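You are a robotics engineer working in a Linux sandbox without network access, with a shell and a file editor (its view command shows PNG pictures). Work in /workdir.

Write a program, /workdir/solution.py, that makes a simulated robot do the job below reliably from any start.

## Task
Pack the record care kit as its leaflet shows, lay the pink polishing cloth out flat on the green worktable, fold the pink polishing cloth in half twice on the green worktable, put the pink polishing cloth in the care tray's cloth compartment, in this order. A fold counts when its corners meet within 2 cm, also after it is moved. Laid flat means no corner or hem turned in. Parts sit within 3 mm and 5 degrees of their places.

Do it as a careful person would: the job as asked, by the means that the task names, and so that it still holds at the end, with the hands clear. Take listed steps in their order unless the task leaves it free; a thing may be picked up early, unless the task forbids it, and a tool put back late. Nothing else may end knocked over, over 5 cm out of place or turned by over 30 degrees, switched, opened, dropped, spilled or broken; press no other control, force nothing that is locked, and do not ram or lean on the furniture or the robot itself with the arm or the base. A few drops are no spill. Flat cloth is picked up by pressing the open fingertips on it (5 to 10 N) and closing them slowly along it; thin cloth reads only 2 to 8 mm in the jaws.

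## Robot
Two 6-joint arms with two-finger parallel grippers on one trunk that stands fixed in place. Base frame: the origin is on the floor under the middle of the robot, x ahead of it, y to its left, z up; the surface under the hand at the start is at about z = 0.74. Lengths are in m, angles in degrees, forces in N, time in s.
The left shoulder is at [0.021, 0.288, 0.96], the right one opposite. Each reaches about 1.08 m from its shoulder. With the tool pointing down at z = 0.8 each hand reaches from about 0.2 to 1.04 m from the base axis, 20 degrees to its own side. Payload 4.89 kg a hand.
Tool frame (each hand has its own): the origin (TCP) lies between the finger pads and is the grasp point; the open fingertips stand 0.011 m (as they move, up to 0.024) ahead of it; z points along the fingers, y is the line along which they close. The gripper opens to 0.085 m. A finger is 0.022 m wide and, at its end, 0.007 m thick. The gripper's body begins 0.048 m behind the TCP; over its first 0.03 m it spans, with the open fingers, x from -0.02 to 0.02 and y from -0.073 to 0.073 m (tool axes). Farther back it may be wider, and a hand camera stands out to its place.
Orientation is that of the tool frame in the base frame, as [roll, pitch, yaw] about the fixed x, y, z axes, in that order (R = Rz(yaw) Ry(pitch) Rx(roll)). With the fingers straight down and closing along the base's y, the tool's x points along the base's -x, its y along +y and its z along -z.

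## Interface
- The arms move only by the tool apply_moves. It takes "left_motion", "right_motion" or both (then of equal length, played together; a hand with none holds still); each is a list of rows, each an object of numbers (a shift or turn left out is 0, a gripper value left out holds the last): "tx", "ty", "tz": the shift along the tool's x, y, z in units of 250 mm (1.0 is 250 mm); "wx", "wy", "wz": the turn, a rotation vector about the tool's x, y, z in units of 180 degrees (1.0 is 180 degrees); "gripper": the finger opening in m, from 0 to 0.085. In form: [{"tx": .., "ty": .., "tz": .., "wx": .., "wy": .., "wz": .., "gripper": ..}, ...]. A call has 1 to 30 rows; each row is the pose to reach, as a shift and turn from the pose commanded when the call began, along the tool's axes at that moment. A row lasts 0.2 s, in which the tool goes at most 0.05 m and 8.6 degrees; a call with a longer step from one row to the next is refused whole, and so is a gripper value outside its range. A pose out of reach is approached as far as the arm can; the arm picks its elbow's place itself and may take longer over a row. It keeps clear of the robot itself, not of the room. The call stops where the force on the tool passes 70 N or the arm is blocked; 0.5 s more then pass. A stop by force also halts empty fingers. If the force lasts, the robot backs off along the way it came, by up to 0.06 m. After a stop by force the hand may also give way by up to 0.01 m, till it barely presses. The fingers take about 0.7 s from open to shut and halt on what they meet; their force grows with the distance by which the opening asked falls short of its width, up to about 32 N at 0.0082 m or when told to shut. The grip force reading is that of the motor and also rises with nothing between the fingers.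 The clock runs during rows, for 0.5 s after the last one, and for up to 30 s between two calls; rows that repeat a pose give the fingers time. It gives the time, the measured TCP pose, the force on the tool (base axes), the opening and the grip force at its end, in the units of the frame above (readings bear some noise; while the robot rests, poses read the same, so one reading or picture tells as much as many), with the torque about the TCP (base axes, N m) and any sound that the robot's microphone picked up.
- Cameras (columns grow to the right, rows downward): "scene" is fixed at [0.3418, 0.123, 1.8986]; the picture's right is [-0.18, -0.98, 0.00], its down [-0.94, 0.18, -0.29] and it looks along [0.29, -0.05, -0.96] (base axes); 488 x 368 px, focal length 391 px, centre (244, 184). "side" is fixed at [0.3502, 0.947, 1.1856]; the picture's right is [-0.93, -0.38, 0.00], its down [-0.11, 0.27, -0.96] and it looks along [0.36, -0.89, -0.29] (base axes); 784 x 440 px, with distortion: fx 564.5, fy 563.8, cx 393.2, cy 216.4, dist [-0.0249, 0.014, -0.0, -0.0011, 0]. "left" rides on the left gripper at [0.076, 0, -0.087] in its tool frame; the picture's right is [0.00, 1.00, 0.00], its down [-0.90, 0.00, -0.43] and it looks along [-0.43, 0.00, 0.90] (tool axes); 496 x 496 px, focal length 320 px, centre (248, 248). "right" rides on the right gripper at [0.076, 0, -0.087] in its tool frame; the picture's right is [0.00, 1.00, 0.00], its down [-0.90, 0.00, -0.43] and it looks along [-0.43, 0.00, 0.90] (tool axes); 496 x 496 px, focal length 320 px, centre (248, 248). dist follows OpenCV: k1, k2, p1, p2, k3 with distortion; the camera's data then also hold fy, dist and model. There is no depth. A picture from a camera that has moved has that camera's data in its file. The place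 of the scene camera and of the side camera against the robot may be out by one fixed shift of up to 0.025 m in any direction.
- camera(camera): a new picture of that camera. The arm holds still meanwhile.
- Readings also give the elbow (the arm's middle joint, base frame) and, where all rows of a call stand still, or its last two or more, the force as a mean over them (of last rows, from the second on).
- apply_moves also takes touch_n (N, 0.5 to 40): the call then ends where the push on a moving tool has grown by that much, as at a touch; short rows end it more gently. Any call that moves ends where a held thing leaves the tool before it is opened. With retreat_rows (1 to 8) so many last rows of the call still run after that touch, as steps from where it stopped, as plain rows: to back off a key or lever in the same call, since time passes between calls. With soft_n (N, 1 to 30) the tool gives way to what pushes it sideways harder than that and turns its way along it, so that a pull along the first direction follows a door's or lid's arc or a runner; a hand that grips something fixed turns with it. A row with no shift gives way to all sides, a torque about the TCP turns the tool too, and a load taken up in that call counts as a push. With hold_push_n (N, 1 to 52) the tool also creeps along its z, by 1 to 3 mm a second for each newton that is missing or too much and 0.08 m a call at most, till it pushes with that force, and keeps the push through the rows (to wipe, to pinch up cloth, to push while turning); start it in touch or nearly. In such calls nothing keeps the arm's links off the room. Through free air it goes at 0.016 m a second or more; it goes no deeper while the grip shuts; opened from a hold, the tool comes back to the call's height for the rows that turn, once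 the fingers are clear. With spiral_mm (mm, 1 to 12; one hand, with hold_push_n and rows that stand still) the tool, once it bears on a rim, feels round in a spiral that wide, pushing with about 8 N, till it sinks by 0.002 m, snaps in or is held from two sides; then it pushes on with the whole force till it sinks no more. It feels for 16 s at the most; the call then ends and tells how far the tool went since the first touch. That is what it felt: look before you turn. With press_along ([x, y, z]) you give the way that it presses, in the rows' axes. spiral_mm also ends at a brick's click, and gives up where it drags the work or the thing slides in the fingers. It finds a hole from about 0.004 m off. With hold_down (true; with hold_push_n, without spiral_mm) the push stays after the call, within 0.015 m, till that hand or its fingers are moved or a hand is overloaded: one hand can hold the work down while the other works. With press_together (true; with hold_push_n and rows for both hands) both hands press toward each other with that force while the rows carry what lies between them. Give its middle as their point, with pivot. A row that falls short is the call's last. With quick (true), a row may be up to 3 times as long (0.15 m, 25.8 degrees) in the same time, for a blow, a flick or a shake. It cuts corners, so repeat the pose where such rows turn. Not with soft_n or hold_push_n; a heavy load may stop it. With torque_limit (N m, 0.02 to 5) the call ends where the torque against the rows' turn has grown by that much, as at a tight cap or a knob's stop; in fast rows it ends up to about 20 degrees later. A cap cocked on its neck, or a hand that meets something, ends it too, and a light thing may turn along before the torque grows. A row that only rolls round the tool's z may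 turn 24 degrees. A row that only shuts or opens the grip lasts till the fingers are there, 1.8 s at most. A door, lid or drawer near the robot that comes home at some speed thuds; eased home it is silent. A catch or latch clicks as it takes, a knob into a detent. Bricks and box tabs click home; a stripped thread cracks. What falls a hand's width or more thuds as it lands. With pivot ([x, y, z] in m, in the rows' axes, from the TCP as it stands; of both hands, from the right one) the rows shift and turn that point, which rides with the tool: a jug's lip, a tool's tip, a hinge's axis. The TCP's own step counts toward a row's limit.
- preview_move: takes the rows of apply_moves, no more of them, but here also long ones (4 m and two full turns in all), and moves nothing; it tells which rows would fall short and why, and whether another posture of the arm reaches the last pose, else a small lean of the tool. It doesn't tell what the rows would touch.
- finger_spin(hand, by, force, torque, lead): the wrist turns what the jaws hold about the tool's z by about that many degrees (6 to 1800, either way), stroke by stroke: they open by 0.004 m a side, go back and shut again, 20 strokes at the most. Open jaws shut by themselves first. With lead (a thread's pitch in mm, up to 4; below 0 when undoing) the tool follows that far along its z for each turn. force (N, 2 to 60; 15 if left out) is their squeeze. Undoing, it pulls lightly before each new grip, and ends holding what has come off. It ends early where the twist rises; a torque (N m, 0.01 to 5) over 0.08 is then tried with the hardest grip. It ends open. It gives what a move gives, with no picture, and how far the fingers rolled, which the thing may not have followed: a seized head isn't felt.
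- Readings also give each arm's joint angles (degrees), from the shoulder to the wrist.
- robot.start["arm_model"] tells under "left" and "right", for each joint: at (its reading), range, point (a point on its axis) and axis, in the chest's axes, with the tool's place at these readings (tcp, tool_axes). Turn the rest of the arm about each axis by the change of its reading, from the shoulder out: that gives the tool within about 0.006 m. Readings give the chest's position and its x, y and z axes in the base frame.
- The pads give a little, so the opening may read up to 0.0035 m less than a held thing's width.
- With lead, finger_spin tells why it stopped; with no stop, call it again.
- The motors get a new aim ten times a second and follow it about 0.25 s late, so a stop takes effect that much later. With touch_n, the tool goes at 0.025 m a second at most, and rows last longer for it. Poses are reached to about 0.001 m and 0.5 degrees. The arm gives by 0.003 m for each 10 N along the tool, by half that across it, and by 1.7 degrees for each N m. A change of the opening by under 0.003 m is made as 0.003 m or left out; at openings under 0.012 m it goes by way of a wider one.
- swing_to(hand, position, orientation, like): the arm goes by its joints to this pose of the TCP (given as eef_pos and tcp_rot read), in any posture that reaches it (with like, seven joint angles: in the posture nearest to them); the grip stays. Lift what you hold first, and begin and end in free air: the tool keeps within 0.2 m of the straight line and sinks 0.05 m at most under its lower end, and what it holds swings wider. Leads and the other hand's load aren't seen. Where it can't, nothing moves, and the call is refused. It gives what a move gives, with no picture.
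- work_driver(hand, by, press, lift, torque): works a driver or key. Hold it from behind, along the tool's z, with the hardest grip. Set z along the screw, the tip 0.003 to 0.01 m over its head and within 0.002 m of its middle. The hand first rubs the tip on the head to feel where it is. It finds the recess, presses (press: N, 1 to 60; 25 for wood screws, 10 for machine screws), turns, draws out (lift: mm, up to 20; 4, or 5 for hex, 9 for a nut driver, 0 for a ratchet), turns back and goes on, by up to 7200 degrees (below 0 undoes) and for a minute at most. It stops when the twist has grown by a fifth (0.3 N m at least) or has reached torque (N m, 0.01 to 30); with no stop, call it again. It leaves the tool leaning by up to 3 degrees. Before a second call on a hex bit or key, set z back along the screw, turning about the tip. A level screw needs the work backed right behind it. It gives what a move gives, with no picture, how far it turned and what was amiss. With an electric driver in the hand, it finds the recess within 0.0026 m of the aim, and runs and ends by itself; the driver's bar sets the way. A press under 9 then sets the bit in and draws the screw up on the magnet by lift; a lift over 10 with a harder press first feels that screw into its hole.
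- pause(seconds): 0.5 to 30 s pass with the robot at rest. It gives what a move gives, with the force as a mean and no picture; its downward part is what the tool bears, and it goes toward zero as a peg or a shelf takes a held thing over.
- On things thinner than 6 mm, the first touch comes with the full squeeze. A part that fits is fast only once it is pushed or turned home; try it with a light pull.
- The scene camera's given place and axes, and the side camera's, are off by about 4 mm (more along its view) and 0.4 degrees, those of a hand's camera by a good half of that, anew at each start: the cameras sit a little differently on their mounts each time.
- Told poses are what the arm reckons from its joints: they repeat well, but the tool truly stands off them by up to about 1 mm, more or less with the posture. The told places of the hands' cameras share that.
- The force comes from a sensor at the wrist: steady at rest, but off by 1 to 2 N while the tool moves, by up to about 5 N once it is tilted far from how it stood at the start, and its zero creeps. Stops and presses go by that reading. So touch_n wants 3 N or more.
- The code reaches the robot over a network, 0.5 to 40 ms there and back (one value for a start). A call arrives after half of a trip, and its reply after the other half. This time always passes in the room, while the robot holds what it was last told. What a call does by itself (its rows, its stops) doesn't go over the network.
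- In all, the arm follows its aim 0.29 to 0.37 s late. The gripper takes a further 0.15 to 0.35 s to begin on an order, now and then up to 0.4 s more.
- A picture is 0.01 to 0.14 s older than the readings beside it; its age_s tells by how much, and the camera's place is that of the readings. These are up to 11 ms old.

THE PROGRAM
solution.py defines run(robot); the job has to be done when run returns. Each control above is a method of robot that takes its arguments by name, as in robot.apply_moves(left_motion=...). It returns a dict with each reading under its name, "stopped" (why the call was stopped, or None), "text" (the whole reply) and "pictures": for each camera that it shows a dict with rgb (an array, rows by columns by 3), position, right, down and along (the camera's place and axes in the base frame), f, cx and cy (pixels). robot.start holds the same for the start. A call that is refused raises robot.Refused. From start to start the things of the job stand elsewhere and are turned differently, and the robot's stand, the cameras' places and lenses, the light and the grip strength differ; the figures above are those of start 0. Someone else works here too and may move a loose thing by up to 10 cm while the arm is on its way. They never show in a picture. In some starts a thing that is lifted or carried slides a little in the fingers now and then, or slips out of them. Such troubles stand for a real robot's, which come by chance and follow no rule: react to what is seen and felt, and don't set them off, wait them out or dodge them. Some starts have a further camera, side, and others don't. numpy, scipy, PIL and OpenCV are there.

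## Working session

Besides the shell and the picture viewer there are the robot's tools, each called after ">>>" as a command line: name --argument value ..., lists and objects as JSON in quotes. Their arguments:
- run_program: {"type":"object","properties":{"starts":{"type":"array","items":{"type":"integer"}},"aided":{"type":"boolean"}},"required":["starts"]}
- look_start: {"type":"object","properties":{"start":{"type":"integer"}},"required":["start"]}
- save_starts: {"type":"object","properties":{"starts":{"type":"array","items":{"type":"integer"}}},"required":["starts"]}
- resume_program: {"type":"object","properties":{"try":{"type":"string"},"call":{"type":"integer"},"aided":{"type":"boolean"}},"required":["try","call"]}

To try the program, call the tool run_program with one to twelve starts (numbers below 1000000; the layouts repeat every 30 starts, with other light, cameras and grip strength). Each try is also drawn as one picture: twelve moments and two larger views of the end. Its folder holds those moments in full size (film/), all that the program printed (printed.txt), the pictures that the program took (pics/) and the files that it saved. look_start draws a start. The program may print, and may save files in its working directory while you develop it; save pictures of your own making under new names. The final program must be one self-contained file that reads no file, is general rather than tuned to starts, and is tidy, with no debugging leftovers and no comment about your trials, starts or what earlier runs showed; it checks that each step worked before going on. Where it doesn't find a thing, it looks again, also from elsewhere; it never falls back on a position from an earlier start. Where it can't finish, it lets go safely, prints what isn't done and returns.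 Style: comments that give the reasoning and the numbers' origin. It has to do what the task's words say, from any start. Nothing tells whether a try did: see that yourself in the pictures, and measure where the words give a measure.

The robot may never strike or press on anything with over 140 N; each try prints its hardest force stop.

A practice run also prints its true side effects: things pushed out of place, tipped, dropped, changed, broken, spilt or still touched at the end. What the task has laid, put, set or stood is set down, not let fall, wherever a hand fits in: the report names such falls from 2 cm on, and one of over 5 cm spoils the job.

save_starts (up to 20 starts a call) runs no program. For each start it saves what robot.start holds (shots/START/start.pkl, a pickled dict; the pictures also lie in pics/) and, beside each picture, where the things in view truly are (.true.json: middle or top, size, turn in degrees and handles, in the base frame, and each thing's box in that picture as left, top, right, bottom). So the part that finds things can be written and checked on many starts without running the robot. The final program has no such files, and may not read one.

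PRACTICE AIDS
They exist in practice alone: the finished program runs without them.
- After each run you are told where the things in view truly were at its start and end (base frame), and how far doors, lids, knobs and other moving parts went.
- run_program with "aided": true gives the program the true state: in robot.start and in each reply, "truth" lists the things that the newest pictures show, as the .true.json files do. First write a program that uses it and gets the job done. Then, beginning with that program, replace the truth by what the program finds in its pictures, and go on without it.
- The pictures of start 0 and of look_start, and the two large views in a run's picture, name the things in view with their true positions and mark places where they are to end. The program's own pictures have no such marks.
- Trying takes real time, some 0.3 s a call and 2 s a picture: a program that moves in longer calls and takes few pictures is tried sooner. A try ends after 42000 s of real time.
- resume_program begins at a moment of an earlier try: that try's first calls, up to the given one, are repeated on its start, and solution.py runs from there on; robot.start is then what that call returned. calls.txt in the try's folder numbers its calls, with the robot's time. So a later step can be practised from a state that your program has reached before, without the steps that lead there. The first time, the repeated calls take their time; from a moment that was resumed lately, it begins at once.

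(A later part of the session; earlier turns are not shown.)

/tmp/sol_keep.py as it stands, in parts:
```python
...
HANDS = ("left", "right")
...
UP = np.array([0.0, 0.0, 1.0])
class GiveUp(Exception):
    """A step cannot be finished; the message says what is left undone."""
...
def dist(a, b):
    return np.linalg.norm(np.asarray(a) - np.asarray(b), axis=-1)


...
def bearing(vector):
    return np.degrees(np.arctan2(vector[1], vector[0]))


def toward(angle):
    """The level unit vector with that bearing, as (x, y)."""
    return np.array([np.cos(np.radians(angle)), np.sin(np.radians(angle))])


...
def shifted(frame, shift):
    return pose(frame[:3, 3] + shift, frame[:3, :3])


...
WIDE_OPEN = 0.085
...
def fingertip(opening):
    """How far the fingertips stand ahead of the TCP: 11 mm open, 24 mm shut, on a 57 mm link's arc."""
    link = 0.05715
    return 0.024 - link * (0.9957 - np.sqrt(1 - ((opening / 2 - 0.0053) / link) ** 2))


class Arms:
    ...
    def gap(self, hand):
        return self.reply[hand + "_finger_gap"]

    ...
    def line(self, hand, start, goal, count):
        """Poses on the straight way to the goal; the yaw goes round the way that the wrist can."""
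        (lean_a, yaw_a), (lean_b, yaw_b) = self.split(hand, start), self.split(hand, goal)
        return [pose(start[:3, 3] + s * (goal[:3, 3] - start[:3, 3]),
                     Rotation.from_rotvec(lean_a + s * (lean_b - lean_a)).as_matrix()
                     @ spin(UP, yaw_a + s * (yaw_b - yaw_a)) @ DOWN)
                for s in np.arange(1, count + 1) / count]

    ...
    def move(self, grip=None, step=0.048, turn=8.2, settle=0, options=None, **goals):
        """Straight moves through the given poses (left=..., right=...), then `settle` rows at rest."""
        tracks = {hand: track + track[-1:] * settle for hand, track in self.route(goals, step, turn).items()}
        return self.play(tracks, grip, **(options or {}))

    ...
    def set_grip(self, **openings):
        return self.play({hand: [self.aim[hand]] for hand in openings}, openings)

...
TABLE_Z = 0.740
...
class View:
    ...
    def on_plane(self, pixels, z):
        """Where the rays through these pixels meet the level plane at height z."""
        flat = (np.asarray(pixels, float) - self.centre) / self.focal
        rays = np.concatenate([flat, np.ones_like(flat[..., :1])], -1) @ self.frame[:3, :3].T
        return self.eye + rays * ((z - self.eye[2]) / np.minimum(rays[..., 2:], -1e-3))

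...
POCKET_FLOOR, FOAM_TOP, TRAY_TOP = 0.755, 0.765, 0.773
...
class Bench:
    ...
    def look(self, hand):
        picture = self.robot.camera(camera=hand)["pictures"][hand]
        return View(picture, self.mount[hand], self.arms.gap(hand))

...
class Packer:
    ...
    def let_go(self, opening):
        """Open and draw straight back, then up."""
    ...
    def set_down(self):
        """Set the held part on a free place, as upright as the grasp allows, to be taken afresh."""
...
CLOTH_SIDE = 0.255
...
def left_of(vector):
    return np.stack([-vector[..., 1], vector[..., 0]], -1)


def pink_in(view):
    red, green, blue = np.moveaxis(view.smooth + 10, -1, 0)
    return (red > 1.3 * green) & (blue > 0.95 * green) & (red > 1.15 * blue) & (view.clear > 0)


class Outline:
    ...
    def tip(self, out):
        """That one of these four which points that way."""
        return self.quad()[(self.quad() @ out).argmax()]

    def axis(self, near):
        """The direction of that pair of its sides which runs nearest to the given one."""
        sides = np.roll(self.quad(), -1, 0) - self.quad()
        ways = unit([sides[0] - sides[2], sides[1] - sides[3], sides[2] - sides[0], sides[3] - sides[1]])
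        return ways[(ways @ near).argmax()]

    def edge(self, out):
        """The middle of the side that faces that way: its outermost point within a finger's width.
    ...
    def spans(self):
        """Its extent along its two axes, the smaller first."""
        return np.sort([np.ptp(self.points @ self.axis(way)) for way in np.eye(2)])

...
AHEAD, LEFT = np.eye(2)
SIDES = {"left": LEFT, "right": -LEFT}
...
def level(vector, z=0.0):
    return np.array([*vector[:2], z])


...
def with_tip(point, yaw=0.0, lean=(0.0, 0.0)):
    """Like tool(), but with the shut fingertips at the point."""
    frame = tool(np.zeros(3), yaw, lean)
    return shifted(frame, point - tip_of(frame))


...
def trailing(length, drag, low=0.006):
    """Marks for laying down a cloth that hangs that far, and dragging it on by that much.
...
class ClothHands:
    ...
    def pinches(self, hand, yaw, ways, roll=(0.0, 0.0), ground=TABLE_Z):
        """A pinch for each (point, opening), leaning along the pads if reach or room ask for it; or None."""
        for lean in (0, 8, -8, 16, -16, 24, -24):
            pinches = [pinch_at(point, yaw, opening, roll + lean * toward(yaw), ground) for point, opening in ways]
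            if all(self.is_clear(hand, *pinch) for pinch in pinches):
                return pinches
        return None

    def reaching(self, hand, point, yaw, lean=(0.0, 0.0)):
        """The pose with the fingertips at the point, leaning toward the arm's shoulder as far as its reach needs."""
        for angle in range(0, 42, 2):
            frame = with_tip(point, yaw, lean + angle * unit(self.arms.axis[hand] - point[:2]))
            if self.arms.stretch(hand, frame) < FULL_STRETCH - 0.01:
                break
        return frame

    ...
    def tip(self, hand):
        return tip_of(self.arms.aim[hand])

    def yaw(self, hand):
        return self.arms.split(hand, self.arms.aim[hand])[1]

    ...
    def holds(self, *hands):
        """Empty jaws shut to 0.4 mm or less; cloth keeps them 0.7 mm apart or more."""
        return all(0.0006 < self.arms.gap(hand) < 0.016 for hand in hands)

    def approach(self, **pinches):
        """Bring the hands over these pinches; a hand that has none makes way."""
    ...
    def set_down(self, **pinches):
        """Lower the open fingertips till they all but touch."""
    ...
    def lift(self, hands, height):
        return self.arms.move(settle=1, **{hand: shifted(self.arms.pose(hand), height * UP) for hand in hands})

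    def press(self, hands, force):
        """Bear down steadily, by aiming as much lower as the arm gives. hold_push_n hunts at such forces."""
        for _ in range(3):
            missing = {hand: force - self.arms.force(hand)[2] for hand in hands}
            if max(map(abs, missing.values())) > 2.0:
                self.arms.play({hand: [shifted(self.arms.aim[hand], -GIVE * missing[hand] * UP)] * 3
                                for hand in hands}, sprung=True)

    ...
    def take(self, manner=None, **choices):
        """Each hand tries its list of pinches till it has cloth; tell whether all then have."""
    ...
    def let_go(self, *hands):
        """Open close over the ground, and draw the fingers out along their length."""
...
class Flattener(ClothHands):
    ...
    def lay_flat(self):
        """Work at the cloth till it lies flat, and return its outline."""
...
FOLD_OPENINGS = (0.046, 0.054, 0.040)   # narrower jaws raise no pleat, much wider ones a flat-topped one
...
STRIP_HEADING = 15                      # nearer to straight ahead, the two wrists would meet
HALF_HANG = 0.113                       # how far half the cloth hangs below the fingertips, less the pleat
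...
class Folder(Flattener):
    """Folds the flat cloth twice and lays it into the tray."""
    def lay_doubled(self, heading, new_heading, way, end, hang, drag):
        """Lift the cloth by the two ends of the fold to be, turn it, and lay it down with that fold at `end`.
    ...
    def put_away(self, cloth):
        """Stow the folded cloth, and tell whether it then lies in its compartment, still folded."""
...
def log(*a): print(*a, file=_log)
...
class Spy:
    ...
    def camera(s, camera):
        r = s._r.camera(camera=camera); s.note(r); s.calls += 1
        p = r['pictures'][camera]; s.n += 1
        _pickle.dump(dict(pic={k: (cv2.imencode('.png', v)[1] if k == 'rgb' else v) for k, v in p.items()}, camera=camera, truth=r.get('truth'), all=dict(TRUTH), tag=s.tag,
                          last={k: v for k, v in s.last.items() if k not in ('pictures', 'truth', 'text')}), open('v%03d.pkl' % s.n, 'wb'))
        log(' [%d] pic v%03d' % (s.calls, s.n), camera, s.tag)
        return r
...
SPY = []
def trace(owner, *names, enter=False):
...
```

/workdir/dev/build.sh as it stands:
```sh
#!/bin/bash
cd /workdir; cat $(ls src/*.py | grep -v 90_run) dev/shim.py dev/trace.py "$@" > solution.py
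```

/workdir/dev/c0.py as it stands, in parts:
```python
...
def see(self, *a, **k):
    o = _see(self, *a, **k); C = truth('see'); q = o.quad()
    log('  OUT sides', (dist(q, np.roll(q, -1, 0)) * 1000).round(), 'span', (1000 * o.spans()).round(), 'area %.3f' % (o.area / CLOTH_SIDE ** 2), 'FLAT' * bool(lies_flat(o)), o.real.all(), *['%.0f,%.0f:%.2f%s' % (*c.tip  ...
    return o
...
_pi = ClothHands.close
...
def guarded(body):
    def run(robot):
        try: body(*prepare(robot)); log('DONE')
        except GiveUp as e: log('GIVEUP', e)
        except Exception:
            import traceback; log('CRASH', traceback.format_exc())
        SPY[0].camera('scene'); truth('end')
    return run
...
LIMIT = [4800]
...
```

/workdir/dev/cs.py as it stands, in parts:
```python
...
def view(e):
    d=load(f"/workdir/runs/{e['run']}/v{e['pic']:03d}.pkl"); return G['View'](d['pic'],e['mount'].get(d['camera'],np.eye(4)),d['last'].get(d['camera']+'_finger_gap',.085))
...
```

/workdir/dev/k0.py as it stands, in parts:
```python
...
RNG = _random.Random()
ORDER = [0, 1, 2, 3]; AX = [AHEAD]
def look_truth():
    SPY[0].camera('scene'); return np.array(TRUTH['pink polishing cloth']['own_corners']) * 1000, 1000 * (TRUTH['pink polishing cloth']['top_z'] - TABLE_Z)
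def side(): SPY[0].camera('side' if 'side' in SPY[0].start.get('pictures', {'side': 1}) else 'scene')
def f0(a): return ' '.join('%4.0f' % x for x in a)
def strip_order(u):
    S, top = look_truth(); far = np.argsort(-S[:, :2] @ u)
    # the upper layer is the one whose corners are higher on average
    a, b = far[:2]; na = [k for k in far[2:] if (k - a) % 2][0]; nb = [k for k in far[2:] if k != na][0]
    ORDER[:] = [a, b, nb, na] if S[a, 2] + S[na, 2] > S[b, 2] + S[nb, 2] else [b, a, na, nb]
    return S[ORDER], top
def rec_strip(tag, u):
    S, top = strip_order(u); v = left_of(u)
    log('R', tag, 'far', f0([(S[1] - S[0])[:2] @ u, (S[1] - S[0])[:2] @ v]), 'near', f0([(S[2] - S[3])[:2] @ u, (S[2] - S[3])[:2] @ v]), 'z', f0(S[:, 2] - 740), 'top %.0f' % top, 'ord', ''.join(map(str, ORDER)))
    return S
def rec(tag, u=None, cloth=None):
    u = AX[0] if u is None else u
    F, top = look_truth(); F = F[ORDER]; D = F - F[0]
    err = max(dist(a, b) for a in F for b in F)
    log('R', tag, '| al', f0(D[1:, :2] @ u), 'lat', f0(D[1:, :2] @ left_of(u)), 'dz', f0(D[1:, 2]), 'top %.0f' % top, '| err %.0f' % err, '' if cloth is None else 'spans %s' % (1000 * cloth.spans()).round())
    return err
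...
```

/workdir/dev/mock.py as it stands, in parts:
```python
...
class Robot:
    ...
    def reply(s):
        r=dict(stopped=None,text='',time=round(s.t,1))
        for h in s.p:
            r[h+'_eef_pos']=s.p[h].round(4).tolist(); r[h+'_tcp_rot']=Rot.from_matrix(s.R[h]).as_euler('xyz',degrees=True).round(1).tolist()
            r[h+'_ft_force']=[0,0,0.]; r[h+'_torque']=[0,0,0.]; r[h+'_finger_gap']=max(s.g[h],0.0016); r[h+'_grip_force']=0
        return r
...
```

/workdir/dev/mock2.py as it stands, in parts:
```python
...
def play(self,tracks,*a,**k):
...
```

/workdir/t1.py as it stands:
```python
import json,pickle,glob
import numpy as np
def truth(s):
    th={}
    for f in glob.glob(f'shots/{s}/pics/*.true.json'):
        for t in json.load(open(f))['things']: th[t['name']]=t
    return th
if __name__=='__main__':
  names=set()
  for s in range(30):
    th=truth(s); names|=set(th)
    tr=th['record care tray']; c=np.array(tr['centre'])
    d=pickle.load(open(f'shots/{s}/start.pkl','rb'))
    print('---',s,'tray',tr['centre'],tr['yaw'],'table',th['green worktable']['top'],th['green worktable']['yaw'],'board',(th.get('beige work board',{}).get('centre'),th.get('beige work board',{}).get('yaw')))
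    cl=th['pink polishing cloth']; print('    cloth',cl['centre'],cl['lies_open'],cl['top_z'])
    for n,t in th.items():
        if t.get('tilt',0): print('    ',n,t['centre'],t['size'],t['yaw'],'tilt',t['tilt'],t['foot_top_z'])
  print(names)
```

View /tmp/m.png

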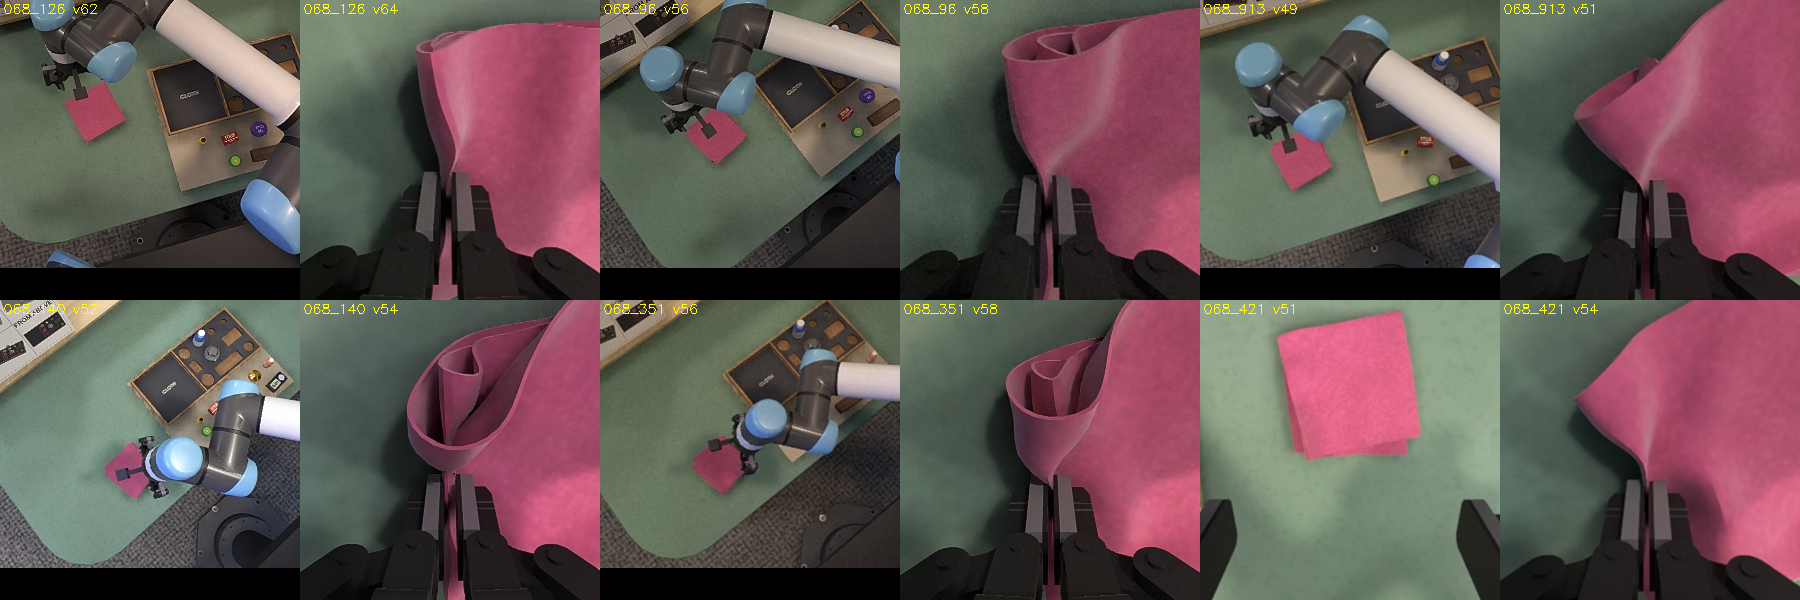

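```bash
cd /workdir && cat > dev/k6.py <<'E'
LIMIT[0] = 800
STOW_REACH = 0.043
OVER_THE_RIM = OVER_THE_RIM[:-1] + ((STOW_REACH, POCKET_FLOOR + 0.006),)
def moved(tag, S, u, out):
    T = look_truth()[0][ORDER]; SPY[0].camera('left')
    log('R', tag, 'out', f0((T - S)[:, :2] @ out), 'al', f0((T - S)[:, :2] @ u), 'gaps %.1f %.1f' % tuple(1000 * F_[0].arms.gap(h) for h in HANDS))
F_ = []; E = {}
def fold_once(self, cloth):
    outs = {hand: cloth.axis(side) for hand, side in SIDES.items()}
    heading, way = bearing(outs["left"]), toward(STRIP_HEADING - 90)
    points = {hand: cloth.edge(out) - 0.010 * out + E[hand] * left_of(outs['left']) for hand, out in outs.items()}
    if self.take(**{hand: self.pinches(hand, heading, [(points[hand], opening) for opening in FOLD_OPENINGS]) for hand in HANDS}):
        self.lay_doubled(heading, STRIP_HEADING, way, self.spot + 0.05 * way, HALF_HANG, drag=0.075)
    self.let_go(*HANDS)
Folder.fold_once = fold_once; trace(Folder, 'fold_once', enter=True)
def flat_and_strip(f):
    for _ in range(2):
        cloth = f.lay_flat()
        f.fold_once(cloth); cloth = f.see((0.34, 0.42, 0.48), TABLE_Z + 0.002)
        S = strip_order(-left_of(cloth.axis(LEFT)))[0]
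        if max(dist(S[0], S[1]), dist(S[2], S[3])) < 24 and cloth.spans()[1] > 0.24: return cloth
        rec_strip('badstrip', -left_of(cloth.axis(LEFT)))
    raise GiveUp('no strip')
def hem_side(view, origin, u, out):
    pink = ndimage.binary_opening(pink_in(view), iterations=1)
    P = view.on_plane(np.argwhere(pink)[:, ::-1], TABLE_Z + 0.003)[:, :2] - origin
    a, b = P[np.hypot(*P.T) < 0.17] @ u, P[np.hypot(*P.T) < 0.17] @ out
    hem = np.mean([b[abs(a - at) < 0.008].max() for at in (-0.055, 0.055)])
    near, far = (a[np.argmax(b + sign * a)] for sign in (-1, 1))
    return np.array([hem, (far + near) / 2, (far - near) / 2])
def arch(f, cloth):
    global EDGE_PINCHES
    out = cloth.axis(LEFT); u = AX[0] = -left_of(out); heading, way = bearing(out), left_of(out); F_[:] = [f]; arms = f.arms
    S = strip_order(u)[0]
    over = max(0, ((S[1] - S[0] + S[2] - S[3])[:2] @ out) / 2000)
    force = RNG.choice([0, 20]); v = 0.010; lean = 12 if force else 18; s = 0.052; depth = 0.003 + over; drag = 0.07; up = 0.024 if force else 0.034; splay = 8
    EDGE_PINCHES = RNG.choice([((0.006, 0.040), (0.012, 0.050)), ((0.014, 0.050), (0.015, 0.060))])
    log('R arch force', force, 'over %.0f' % (1000 * over), 'stow', EDGE_PINCHES[0], 'spans', (1000 * cloth.spans()).round())
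    top = cloth.edge(-out) + v * out; hem = cloth.edge(out) - depth * out
    first = f.pinches('right', heading, [(top, 0.046)], (4 - splay) * out)[0]
    wait = f.pinches('left', heading - 180, [(hem + 0.012 * out, WIDE_OPEN)])[0]
    f.approach(left=wait, right=first)
    before = hem_side(f.bench.look('left'), hem, u, out)
    f.set_down(right=first); _pi(f, ['right'], firmly=True)
    arms.move(step=0.008, turn=5, settle=1, right=with_tip(level(top, TABLE_Z + up), f.yaw('right'), (4 - splay - lean) * out))
    after = hem_side(f.bench.look('left'), hem, u, out); moved('raised', S, u, out); side()
    shift, along, pre = (after - before) * [1, 1, -1]
    opening = np.clip(2 * (s - pre - 0.0035), 0.046, WIDE_OPEN) if force else 0.075
    s = opening / 2 + pre + 0.0035 if force else 0.056
    log('R seen', f0(1000 * before), '|', f0(1000 * after), 'open %.0f s %.0f' % (1000 * opening, 1000 * s))
    base = hem + shift * out + along * u
    left = f.pinches('left', heading - 180, [(base, opening)])[0]
    arms.move(left=shifted(left.frame, 0.07 * UP), grip={'left': opening})
    apart, higher = dist(top, hem) - 0.002, s - 0.018
    count = 6
    if force:
        f.set_down(left=left); SPY[0].camera('left'); f.press(['left'], force)
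        goal = with_tip(level(base - apart * out, TABLE_Z + 0.004 + higher), f.yaw('right'), -splay * out)
    else:
        arms.move(left=shifted(left.frame, 0.008 * UP), step=0.02, settle=1); SPY[0].camera('left')
        goal = with_tip(level(base - apart * out, TABLE_Z + 0.008 + higher), f.yaw('right'), (-splay - 10) * out)
    gaps = np.linspace(arms.gap('left'), 0, count + 1)
    steps = [None] + list(gaps[1:] * (gaps[1:] > 0.012)) + [None] * 3
    lefts = [shifted(arms.aim['left'], (0.8 if force else 1.0) * (fingertip(gap) - fingertip(gaps[0])) * UP) for gap in np.pad(np.maximum(gaps, 0.006), (1, 2), 'edge')]
    rights = [arms.aim['right']] * 2 + arms.line('right', arms.aim['right'], goal, count) + [goal] * 2
    arms.play({'left': lefts, 'right': rights}, {'left': steps}, sprung=True)
    log('R closed', arms.reply['stopped'], '%.1f' % (1000 * arms.gap('left')), 'F %.0f' % arms.force('left')[2])
    if arms.reply['stopped']: arms.move(right=goal, grip={'left': 0.0}, settle=3)
    if force: f.lift(HANDS, 0.010)
    else: arms.set_grip(left=0.0)
    moved('clamped', S, u, out); side()
    if not f.holds(*HANDS): f.let_go(*HANDS); return
    if not force:
        T = look_truth()[0][ORDER]; s = ((S[0] - T[0] + T[3] - S[3])[:2] @ u) / 2000 - 0.003; higher = s - 0.018; log('R s %.0f' % (1000 * s))
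    hang = CLOTH_SIDE / 2 - s; yaws = {h: f.yaw(h) for h in HANDS}; lead = 33
    def both(point, phi):
        plate = np.cos(np.radians(phi)) * UP + np.sin(np.radians(phi)) * level(way)
        return {'left': f.reaching('left', point, yaws['left'], phi * way), 'right': f.reaching('right', point - level(apart * out) + higher * plate, yaws['right'], phi * way - splay * out)}
    def go(poses, **k): return arms.move(**k, **{h: [p[h] for p in poses] for h in HANDS})
    end = f.spot + (0.075 - higher) * way + apart / 2 * out; start = end - (hang + drag) * way; here = f.tip('left')[:2]
    go([both(level(here, TABLE_Z + hang + 0.015), 0)], step=0.025, settle=1); SPY[0].camera('left'); side(); rec('plumb')
    go([both(level(start, TABLE_Z + hang + 0.02), lead)], step=0.03, settle=1)
    go([both(level(start + run * way, TABLE_Z + z), lead) for z, run in trailing(hang, drag, 0.008)[::2]] + [both(level(end, TABLE_Z + 0.008), lead)], step=0.03, settle=1); SPY[0].camera('left'); rec('laid')
    arms.set_grip(left=0.022); arms.move(step=0.02, left=[shifted(arms.aim['left'], level(0.035 * out, 0.004)), shifted(arms.aim['left'], level(0.07 * out, 0.04))])
    arms.move(step=0.015, right=[f.reaching('right', level(end - apart * out + (higher * np.sin(np.radians(a)) + x) * way, TABLE_Z + 0.006 + higher * np.cos(np.radians(a))), yaws['right'], lead * way - splay * out) for a, x in ((60, 0.002), (90, 0.006))])
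    f.place = end - 0.06 * out
    f.let_go('right')
    cloth = f.see((0.34, 0.42), TABLE_Z + 0.004)
    if rec('free', cloth=cloth) < 26:
        ok = f.put_away(cloth); rec('stowed %s' % ok)
def body(r, f):
    E['left'], E['right'] = RNG.choice([(0.0, 0.007), (0.004, 0.005), (0.0, 0.004)]); log('R offsets', E)
    cloth = flat_and_strip(f); SPY[0].tag = 'fold_twice'
    u = -left_of(cloth.axis(LEFT)); rec_strip('strip', u)
    arch(f, cloth)
run = guarded(body)
E
dev/build.sh dev/c0.py dev/k0.py dev/k6.py; cat dev/mock2.py | head -60; for i in 1 2 3; do timeout 200 python dev/mock2.py 1 2>&1 | tail -3; grep -E "^R|CRASH|Error|GIVEUP" /tmp/mock/log.txt | cut -c1-120 | tail -12; done
```

```text
"""Dry run of the cloth code on drawn pictures: python dev/mock2.py [start]"""
import sys,os,runpy,numpy as np,cv2
sys.path.insert(0,'/workdir/dev'); from mock import *
n=int(sys.argv[1]) if len(sys.argv)>1 else 0; r=Robot(n); T={t['name']:t for t in r.truth}; os.makedirs('/tmp/mock',exist_ok=True); os.chdir('/tmp/mock')
G=runpy.run_path('/workdir/solution.py'); G=G['run'].__globals__
tx,ty=T['green worktable']['top'][:2]; C=np.array(T['pink polishing cloth']['own_corners'])[:,:2]
d=G['unit'](C[2]-C[3]); l=G['left_of'](d); a=C[3]; b=C[2]
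shape=[np.array([a,a+.07*d-.0*l-.05*l, (a+b)/2-.04*l, b-.05*d-.05*l, b, b-.05*d+.05*l,(a+b)/2+.16*l,a+.05*d+.07*l])]
def cam(s,camera):
    p=dict(s.start['pictures'].get(camera,s.start['pictures']['scene']))
    if camera in s.p:
        R=s.R[camera]; p.update(position=s.p[camera]+R@[.076,0,-.087],right=R[:,1],down=R@[-.903,0,-.43],along=R@[-.43,0,.903])
        V=G['View'](p); im=np.zeros((496,496,3),'u1')+90
        P=V.on_plane(np.dstack(np.meshgrid(np.arange(496),np.arange(496))),.74)
        im[(P[...,0]>tx-.32)&(P[...,0]<tx+.27)&(abs(P[...,1]-ty)<.70)]=(117,136,114); im[(P[...,0]>tx-.29)&(P[...,0]<tx+.06)&(abs(P[...,1]-ty)<.2)]=(168,148,123)
        cv2.fillPoly(im,[V.project(np.insert(shape[0],2,.759 if shape[0][:,1].mean()<ty+.2 else .742,axis=1)).clip(-3000,3000).round().astype('i4')],(135,60,80)); p['rgb']=im
    return dict(pictures={camera:p},truth=s.truth,stopped=None,text='')
Robot.camera=cam
def ts(self): self.packed=list(G["KIT"]); self.tray=G['pose']([*T['record care tray']['centre'][:2],0],G['spin'](G['UP'],T['record care tray']['yaw']))
G['Bench'].take_stock=ts; G['Bench'].track_tray=lambda s,*a: True
sq=np.array([[-1,-1],[1,-1],[1,1],[-1,1.]])
def after(cls,name,f):
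    g=getattr(cls,name)
    def h(self,*a,**k): x=g(self,*a,**k); shape[0]=f(self,*a); return x
    setattr(cls,name,h)
def pulled(s,c,*a):
    a=s.landing; d=G['unit'](C[2]-a); l=G['left_of'](d); b=a+.25*d
    return np.array([a,a+.05*d-.05*l,b-.05*d-.05*l,b,b-.05*d+.05*l,(a+b)/2+.16*l,a+.05*d+.05*l])
F=G['Folder']; R=lambda a:G['spin'](G['UP'],a)[:2,:2].T; W=[0]
def wiped(s,*a): W[0]+=1; return s.spot+sq*([.118,.122] if W[0]<4 else .128)
after(F,'pull',pulled); after(F,'smooth',wiped); after(F,'spread',wiped); after(F,'fold_once',lambda s,*a:s.place+(sq*[.128,.064])@R(15)); after(F,'stow',lambda s,*a:s.place+sq*.064); after(F,'fold_twice',lambda s,*a:s.place+sq*.064@R(15))
ST=[]; MS=[]; HD=[1]; pl=G['Arms'].play
def play(self,tracks,*a,**k):
    for h,t in tracks.items():
        m=max(self.stretch(h,f) for f in t); ST.append(round(m,3))
        if m>.99: G['log']('OVERSTRETCH',h,m)
    if G['SPY'][0].tag.startswith('fold_twice'):
        from scipy.spatial import cKDTree
        n=len(next(iter(tracks.values()))); gr=(a[0] if a else k.get('grip')) or {}
        for i in range(n):
            P=[G['apply'](tracks[h][i] if h in tracks else self.aim[h],G['hand_points'](round(max(self.gap(h),gr[h] if isinstance(gr.get(h),float) else 0),3))) for h in ('left','right')]
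            HD.append(cKDTree(P[0]).query(P[1])[0].min()); MS.extend(round(self.stretch(h,t[i]),2) for h,t in tracks.items())
        G['log']('HD',round(min(HD[-n:]),3))
    return pl(self,tracks,*a,**k)
G['Arms'].play=play
os.environ['NOPACK']='1'; G['run'](r); print(n,'sim time',round(r.t),'max stretch',max(ST))
print('min stretch',min(MS),'least hand distance',round(min(HD),3))
    print('min stretch',min(MS),'least hand distance',round(min(HD),3))
                        ~~~^^^^
ValueError: min() iterable argument is empty
R offsets {'left': 0.0, 'right': 0.007}
R badstrip far   15 -208 near   95    5 z   20    1    1    1 top 56 ord 0213
R badstrip far   15 -208 near   95    5 z   20    1    1    1 top 56 ord 0213
GIVEUP no strip
    print('min stretch',min(MS),'least hand distance',round(min(HD),3))
                        ~~~^^^^
ValueError: min() iterable argument is empty
R offsets {'left': 0.0, 'right': 0.007}
R badstrip far   15 -208 near   95    5 z   20    1    1    1 top 56 ord 0213
R badstrip far   15 -208 near   95    5 z   20    1    1    1 top 56 ord 0213
GIVEUP no strip
    print('min stretch',min(MS),'least hand distance',round(min(HD),3))
                        ~~~^^^^
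ValueError: min() iterable argument is empty
R offsets {'left': 0.0, 'right': 0.007}
R badstrip far   15 -208 near   95    5 z   20    1    1    1 top 56 ord 0213
R badstrip far   15 -208 near   95    5 z   20    1    1    1 top 56 ord 0213
GIVEUP no strip
```

```bash
cd /workdir && sed -i "s/< 24 and cloth.spans()\[1\] > 0.24: return cloth/< 24 and cloth.spans()[1] > 0.24 or _os.environ.get('NOPACK'): return cloth/; s/s = ((S\[0\] - T\[0\] + T\[3\] - S\[3\])\[:2\] @ u) \/ 2000 - 0.003;/s = np.clip(((S[0] - T[0] + T[3] - S[3])[:2] @ u) \/ 2000 - 0.003, 0.025, 0.065);/; s/over = max(0, \(.*\))$/over = np.clip(\1, 0, 0.016)/" dev/k6.py && grep -n "over = \|np.clip(((S" dev/k6.py | cut -c1-200; dev/build.sh dev/c0.py dev/k0.py dev/k6.py; for i in 1 2 3 4; do timeout 200 python dev/mock2.py 1 2>&1 | tail -1; grep -E "^R (arch|off|free)|CRASH|Error|GIVEUP" /tmp/mock/log.txt | cut -c1-120 | tail -12; done
```

```text
35:    over = np.clip(((S[1] - S[0] + S[2] - S[3])[:2] @ out) / 2000, 0, 0.016)
74:        T = look_truth()[0][ORDER]; s = np.clip(((S[0] - T[0] + T[3] - S[3])[:2] @ u) / 2000 - 0.003, 0.025, 0.065); higher = s - 0.018; log('R s %.0f' % (1000 * s))
min stretch 0.25 least hand distance 0.021
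R offsets {'left': 0.0, 'right': 0.007}
R arch force 0 over 0 stow (0.006, 0.04) spans [129. 257.]
R free | al   15  -38 -133 lat -208  -95 -100 dz  -19  -19  -19 top 56 | err 209 spans [129. 255.]
min stretch 0.25 least hand distance 0.021
R offsets {'left': 0.004, 'right': 0.005}
R arch force 0 over 0 stow (0.006, 0.04) spans [129. 257.]
R free | al   15  -38 -133 lat -208  -95 -100 dz  -19  -19  -19 top 56 | err 209 spans [129. 255.]
min stretch 0.25 least hand distance 0.021
R offsets {'left': 0.0, 'right': 0.007}
R arch force 0 over 0 stow (0.014, 0.05) spans [129. 257.]
R free | al   15  -38 -133 lat -208  -95 -100 dz  -19  -19  -19 top 56 | err 209 spans [129. 255.]
min stretch 0.25 least hand distance 0.021
R offsets {'left': 0.0, 'right': 0.007}
R arch force 0 over 0 stow (0.014, 0.05) spans [129. 257.]
R free | al   15  -38 -133 lat -208  -95 -100 dz  -19  -19  -19 top 56 | err 209 spans [129. 255.]
```

```bash
cd /workdir && for i in 1 2 3; do timeout 200 python dev/mock2.py 1 2>&1 | tail -1; grep -E "^R (arch|off|free)|CRASH|Error|GIVEUP" /tmp/mock/log.txt | cut -c1-120 | tail -12; done; grep -n "seed" solution.py dev/mock.py | head
```

```text
min stretch 0.27 least hand distance 0.02
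R offsets {'left': 0.004, 'right': 0.005}
R arch force 20 over 0 stow (0.006, 0.04) spans [129. 257.]
R free | al   15  -38 -133 lat -208  -95 -100 dz  -19  -19  -19 top 56 | err 209 spans [127. 256.]
min stretch 0.27 least hand distance 0.02
R offsets {'left': 0.0, 'right': 0.004}
R arch force 20 over 0 stow (0.014, 0.05) spans [129. 257.]
R free | al   15  -38 -133 lat -208  -95 -100 dz  -19  -19  -19 top 56 | err 209 spans [128. 256.]
min stretch 0.25 least hand distance 0.021
R offsets {'left': 0.004, 'right': 0.005}
R arch force 0 over 0 stow (0.014, 0.05) spans [129. 257.]
R free | al   15  -38 -133 lat -208  -95 -100 dz  -19  -19  -19 top 56 | err 209 spans [129. 255.]
```

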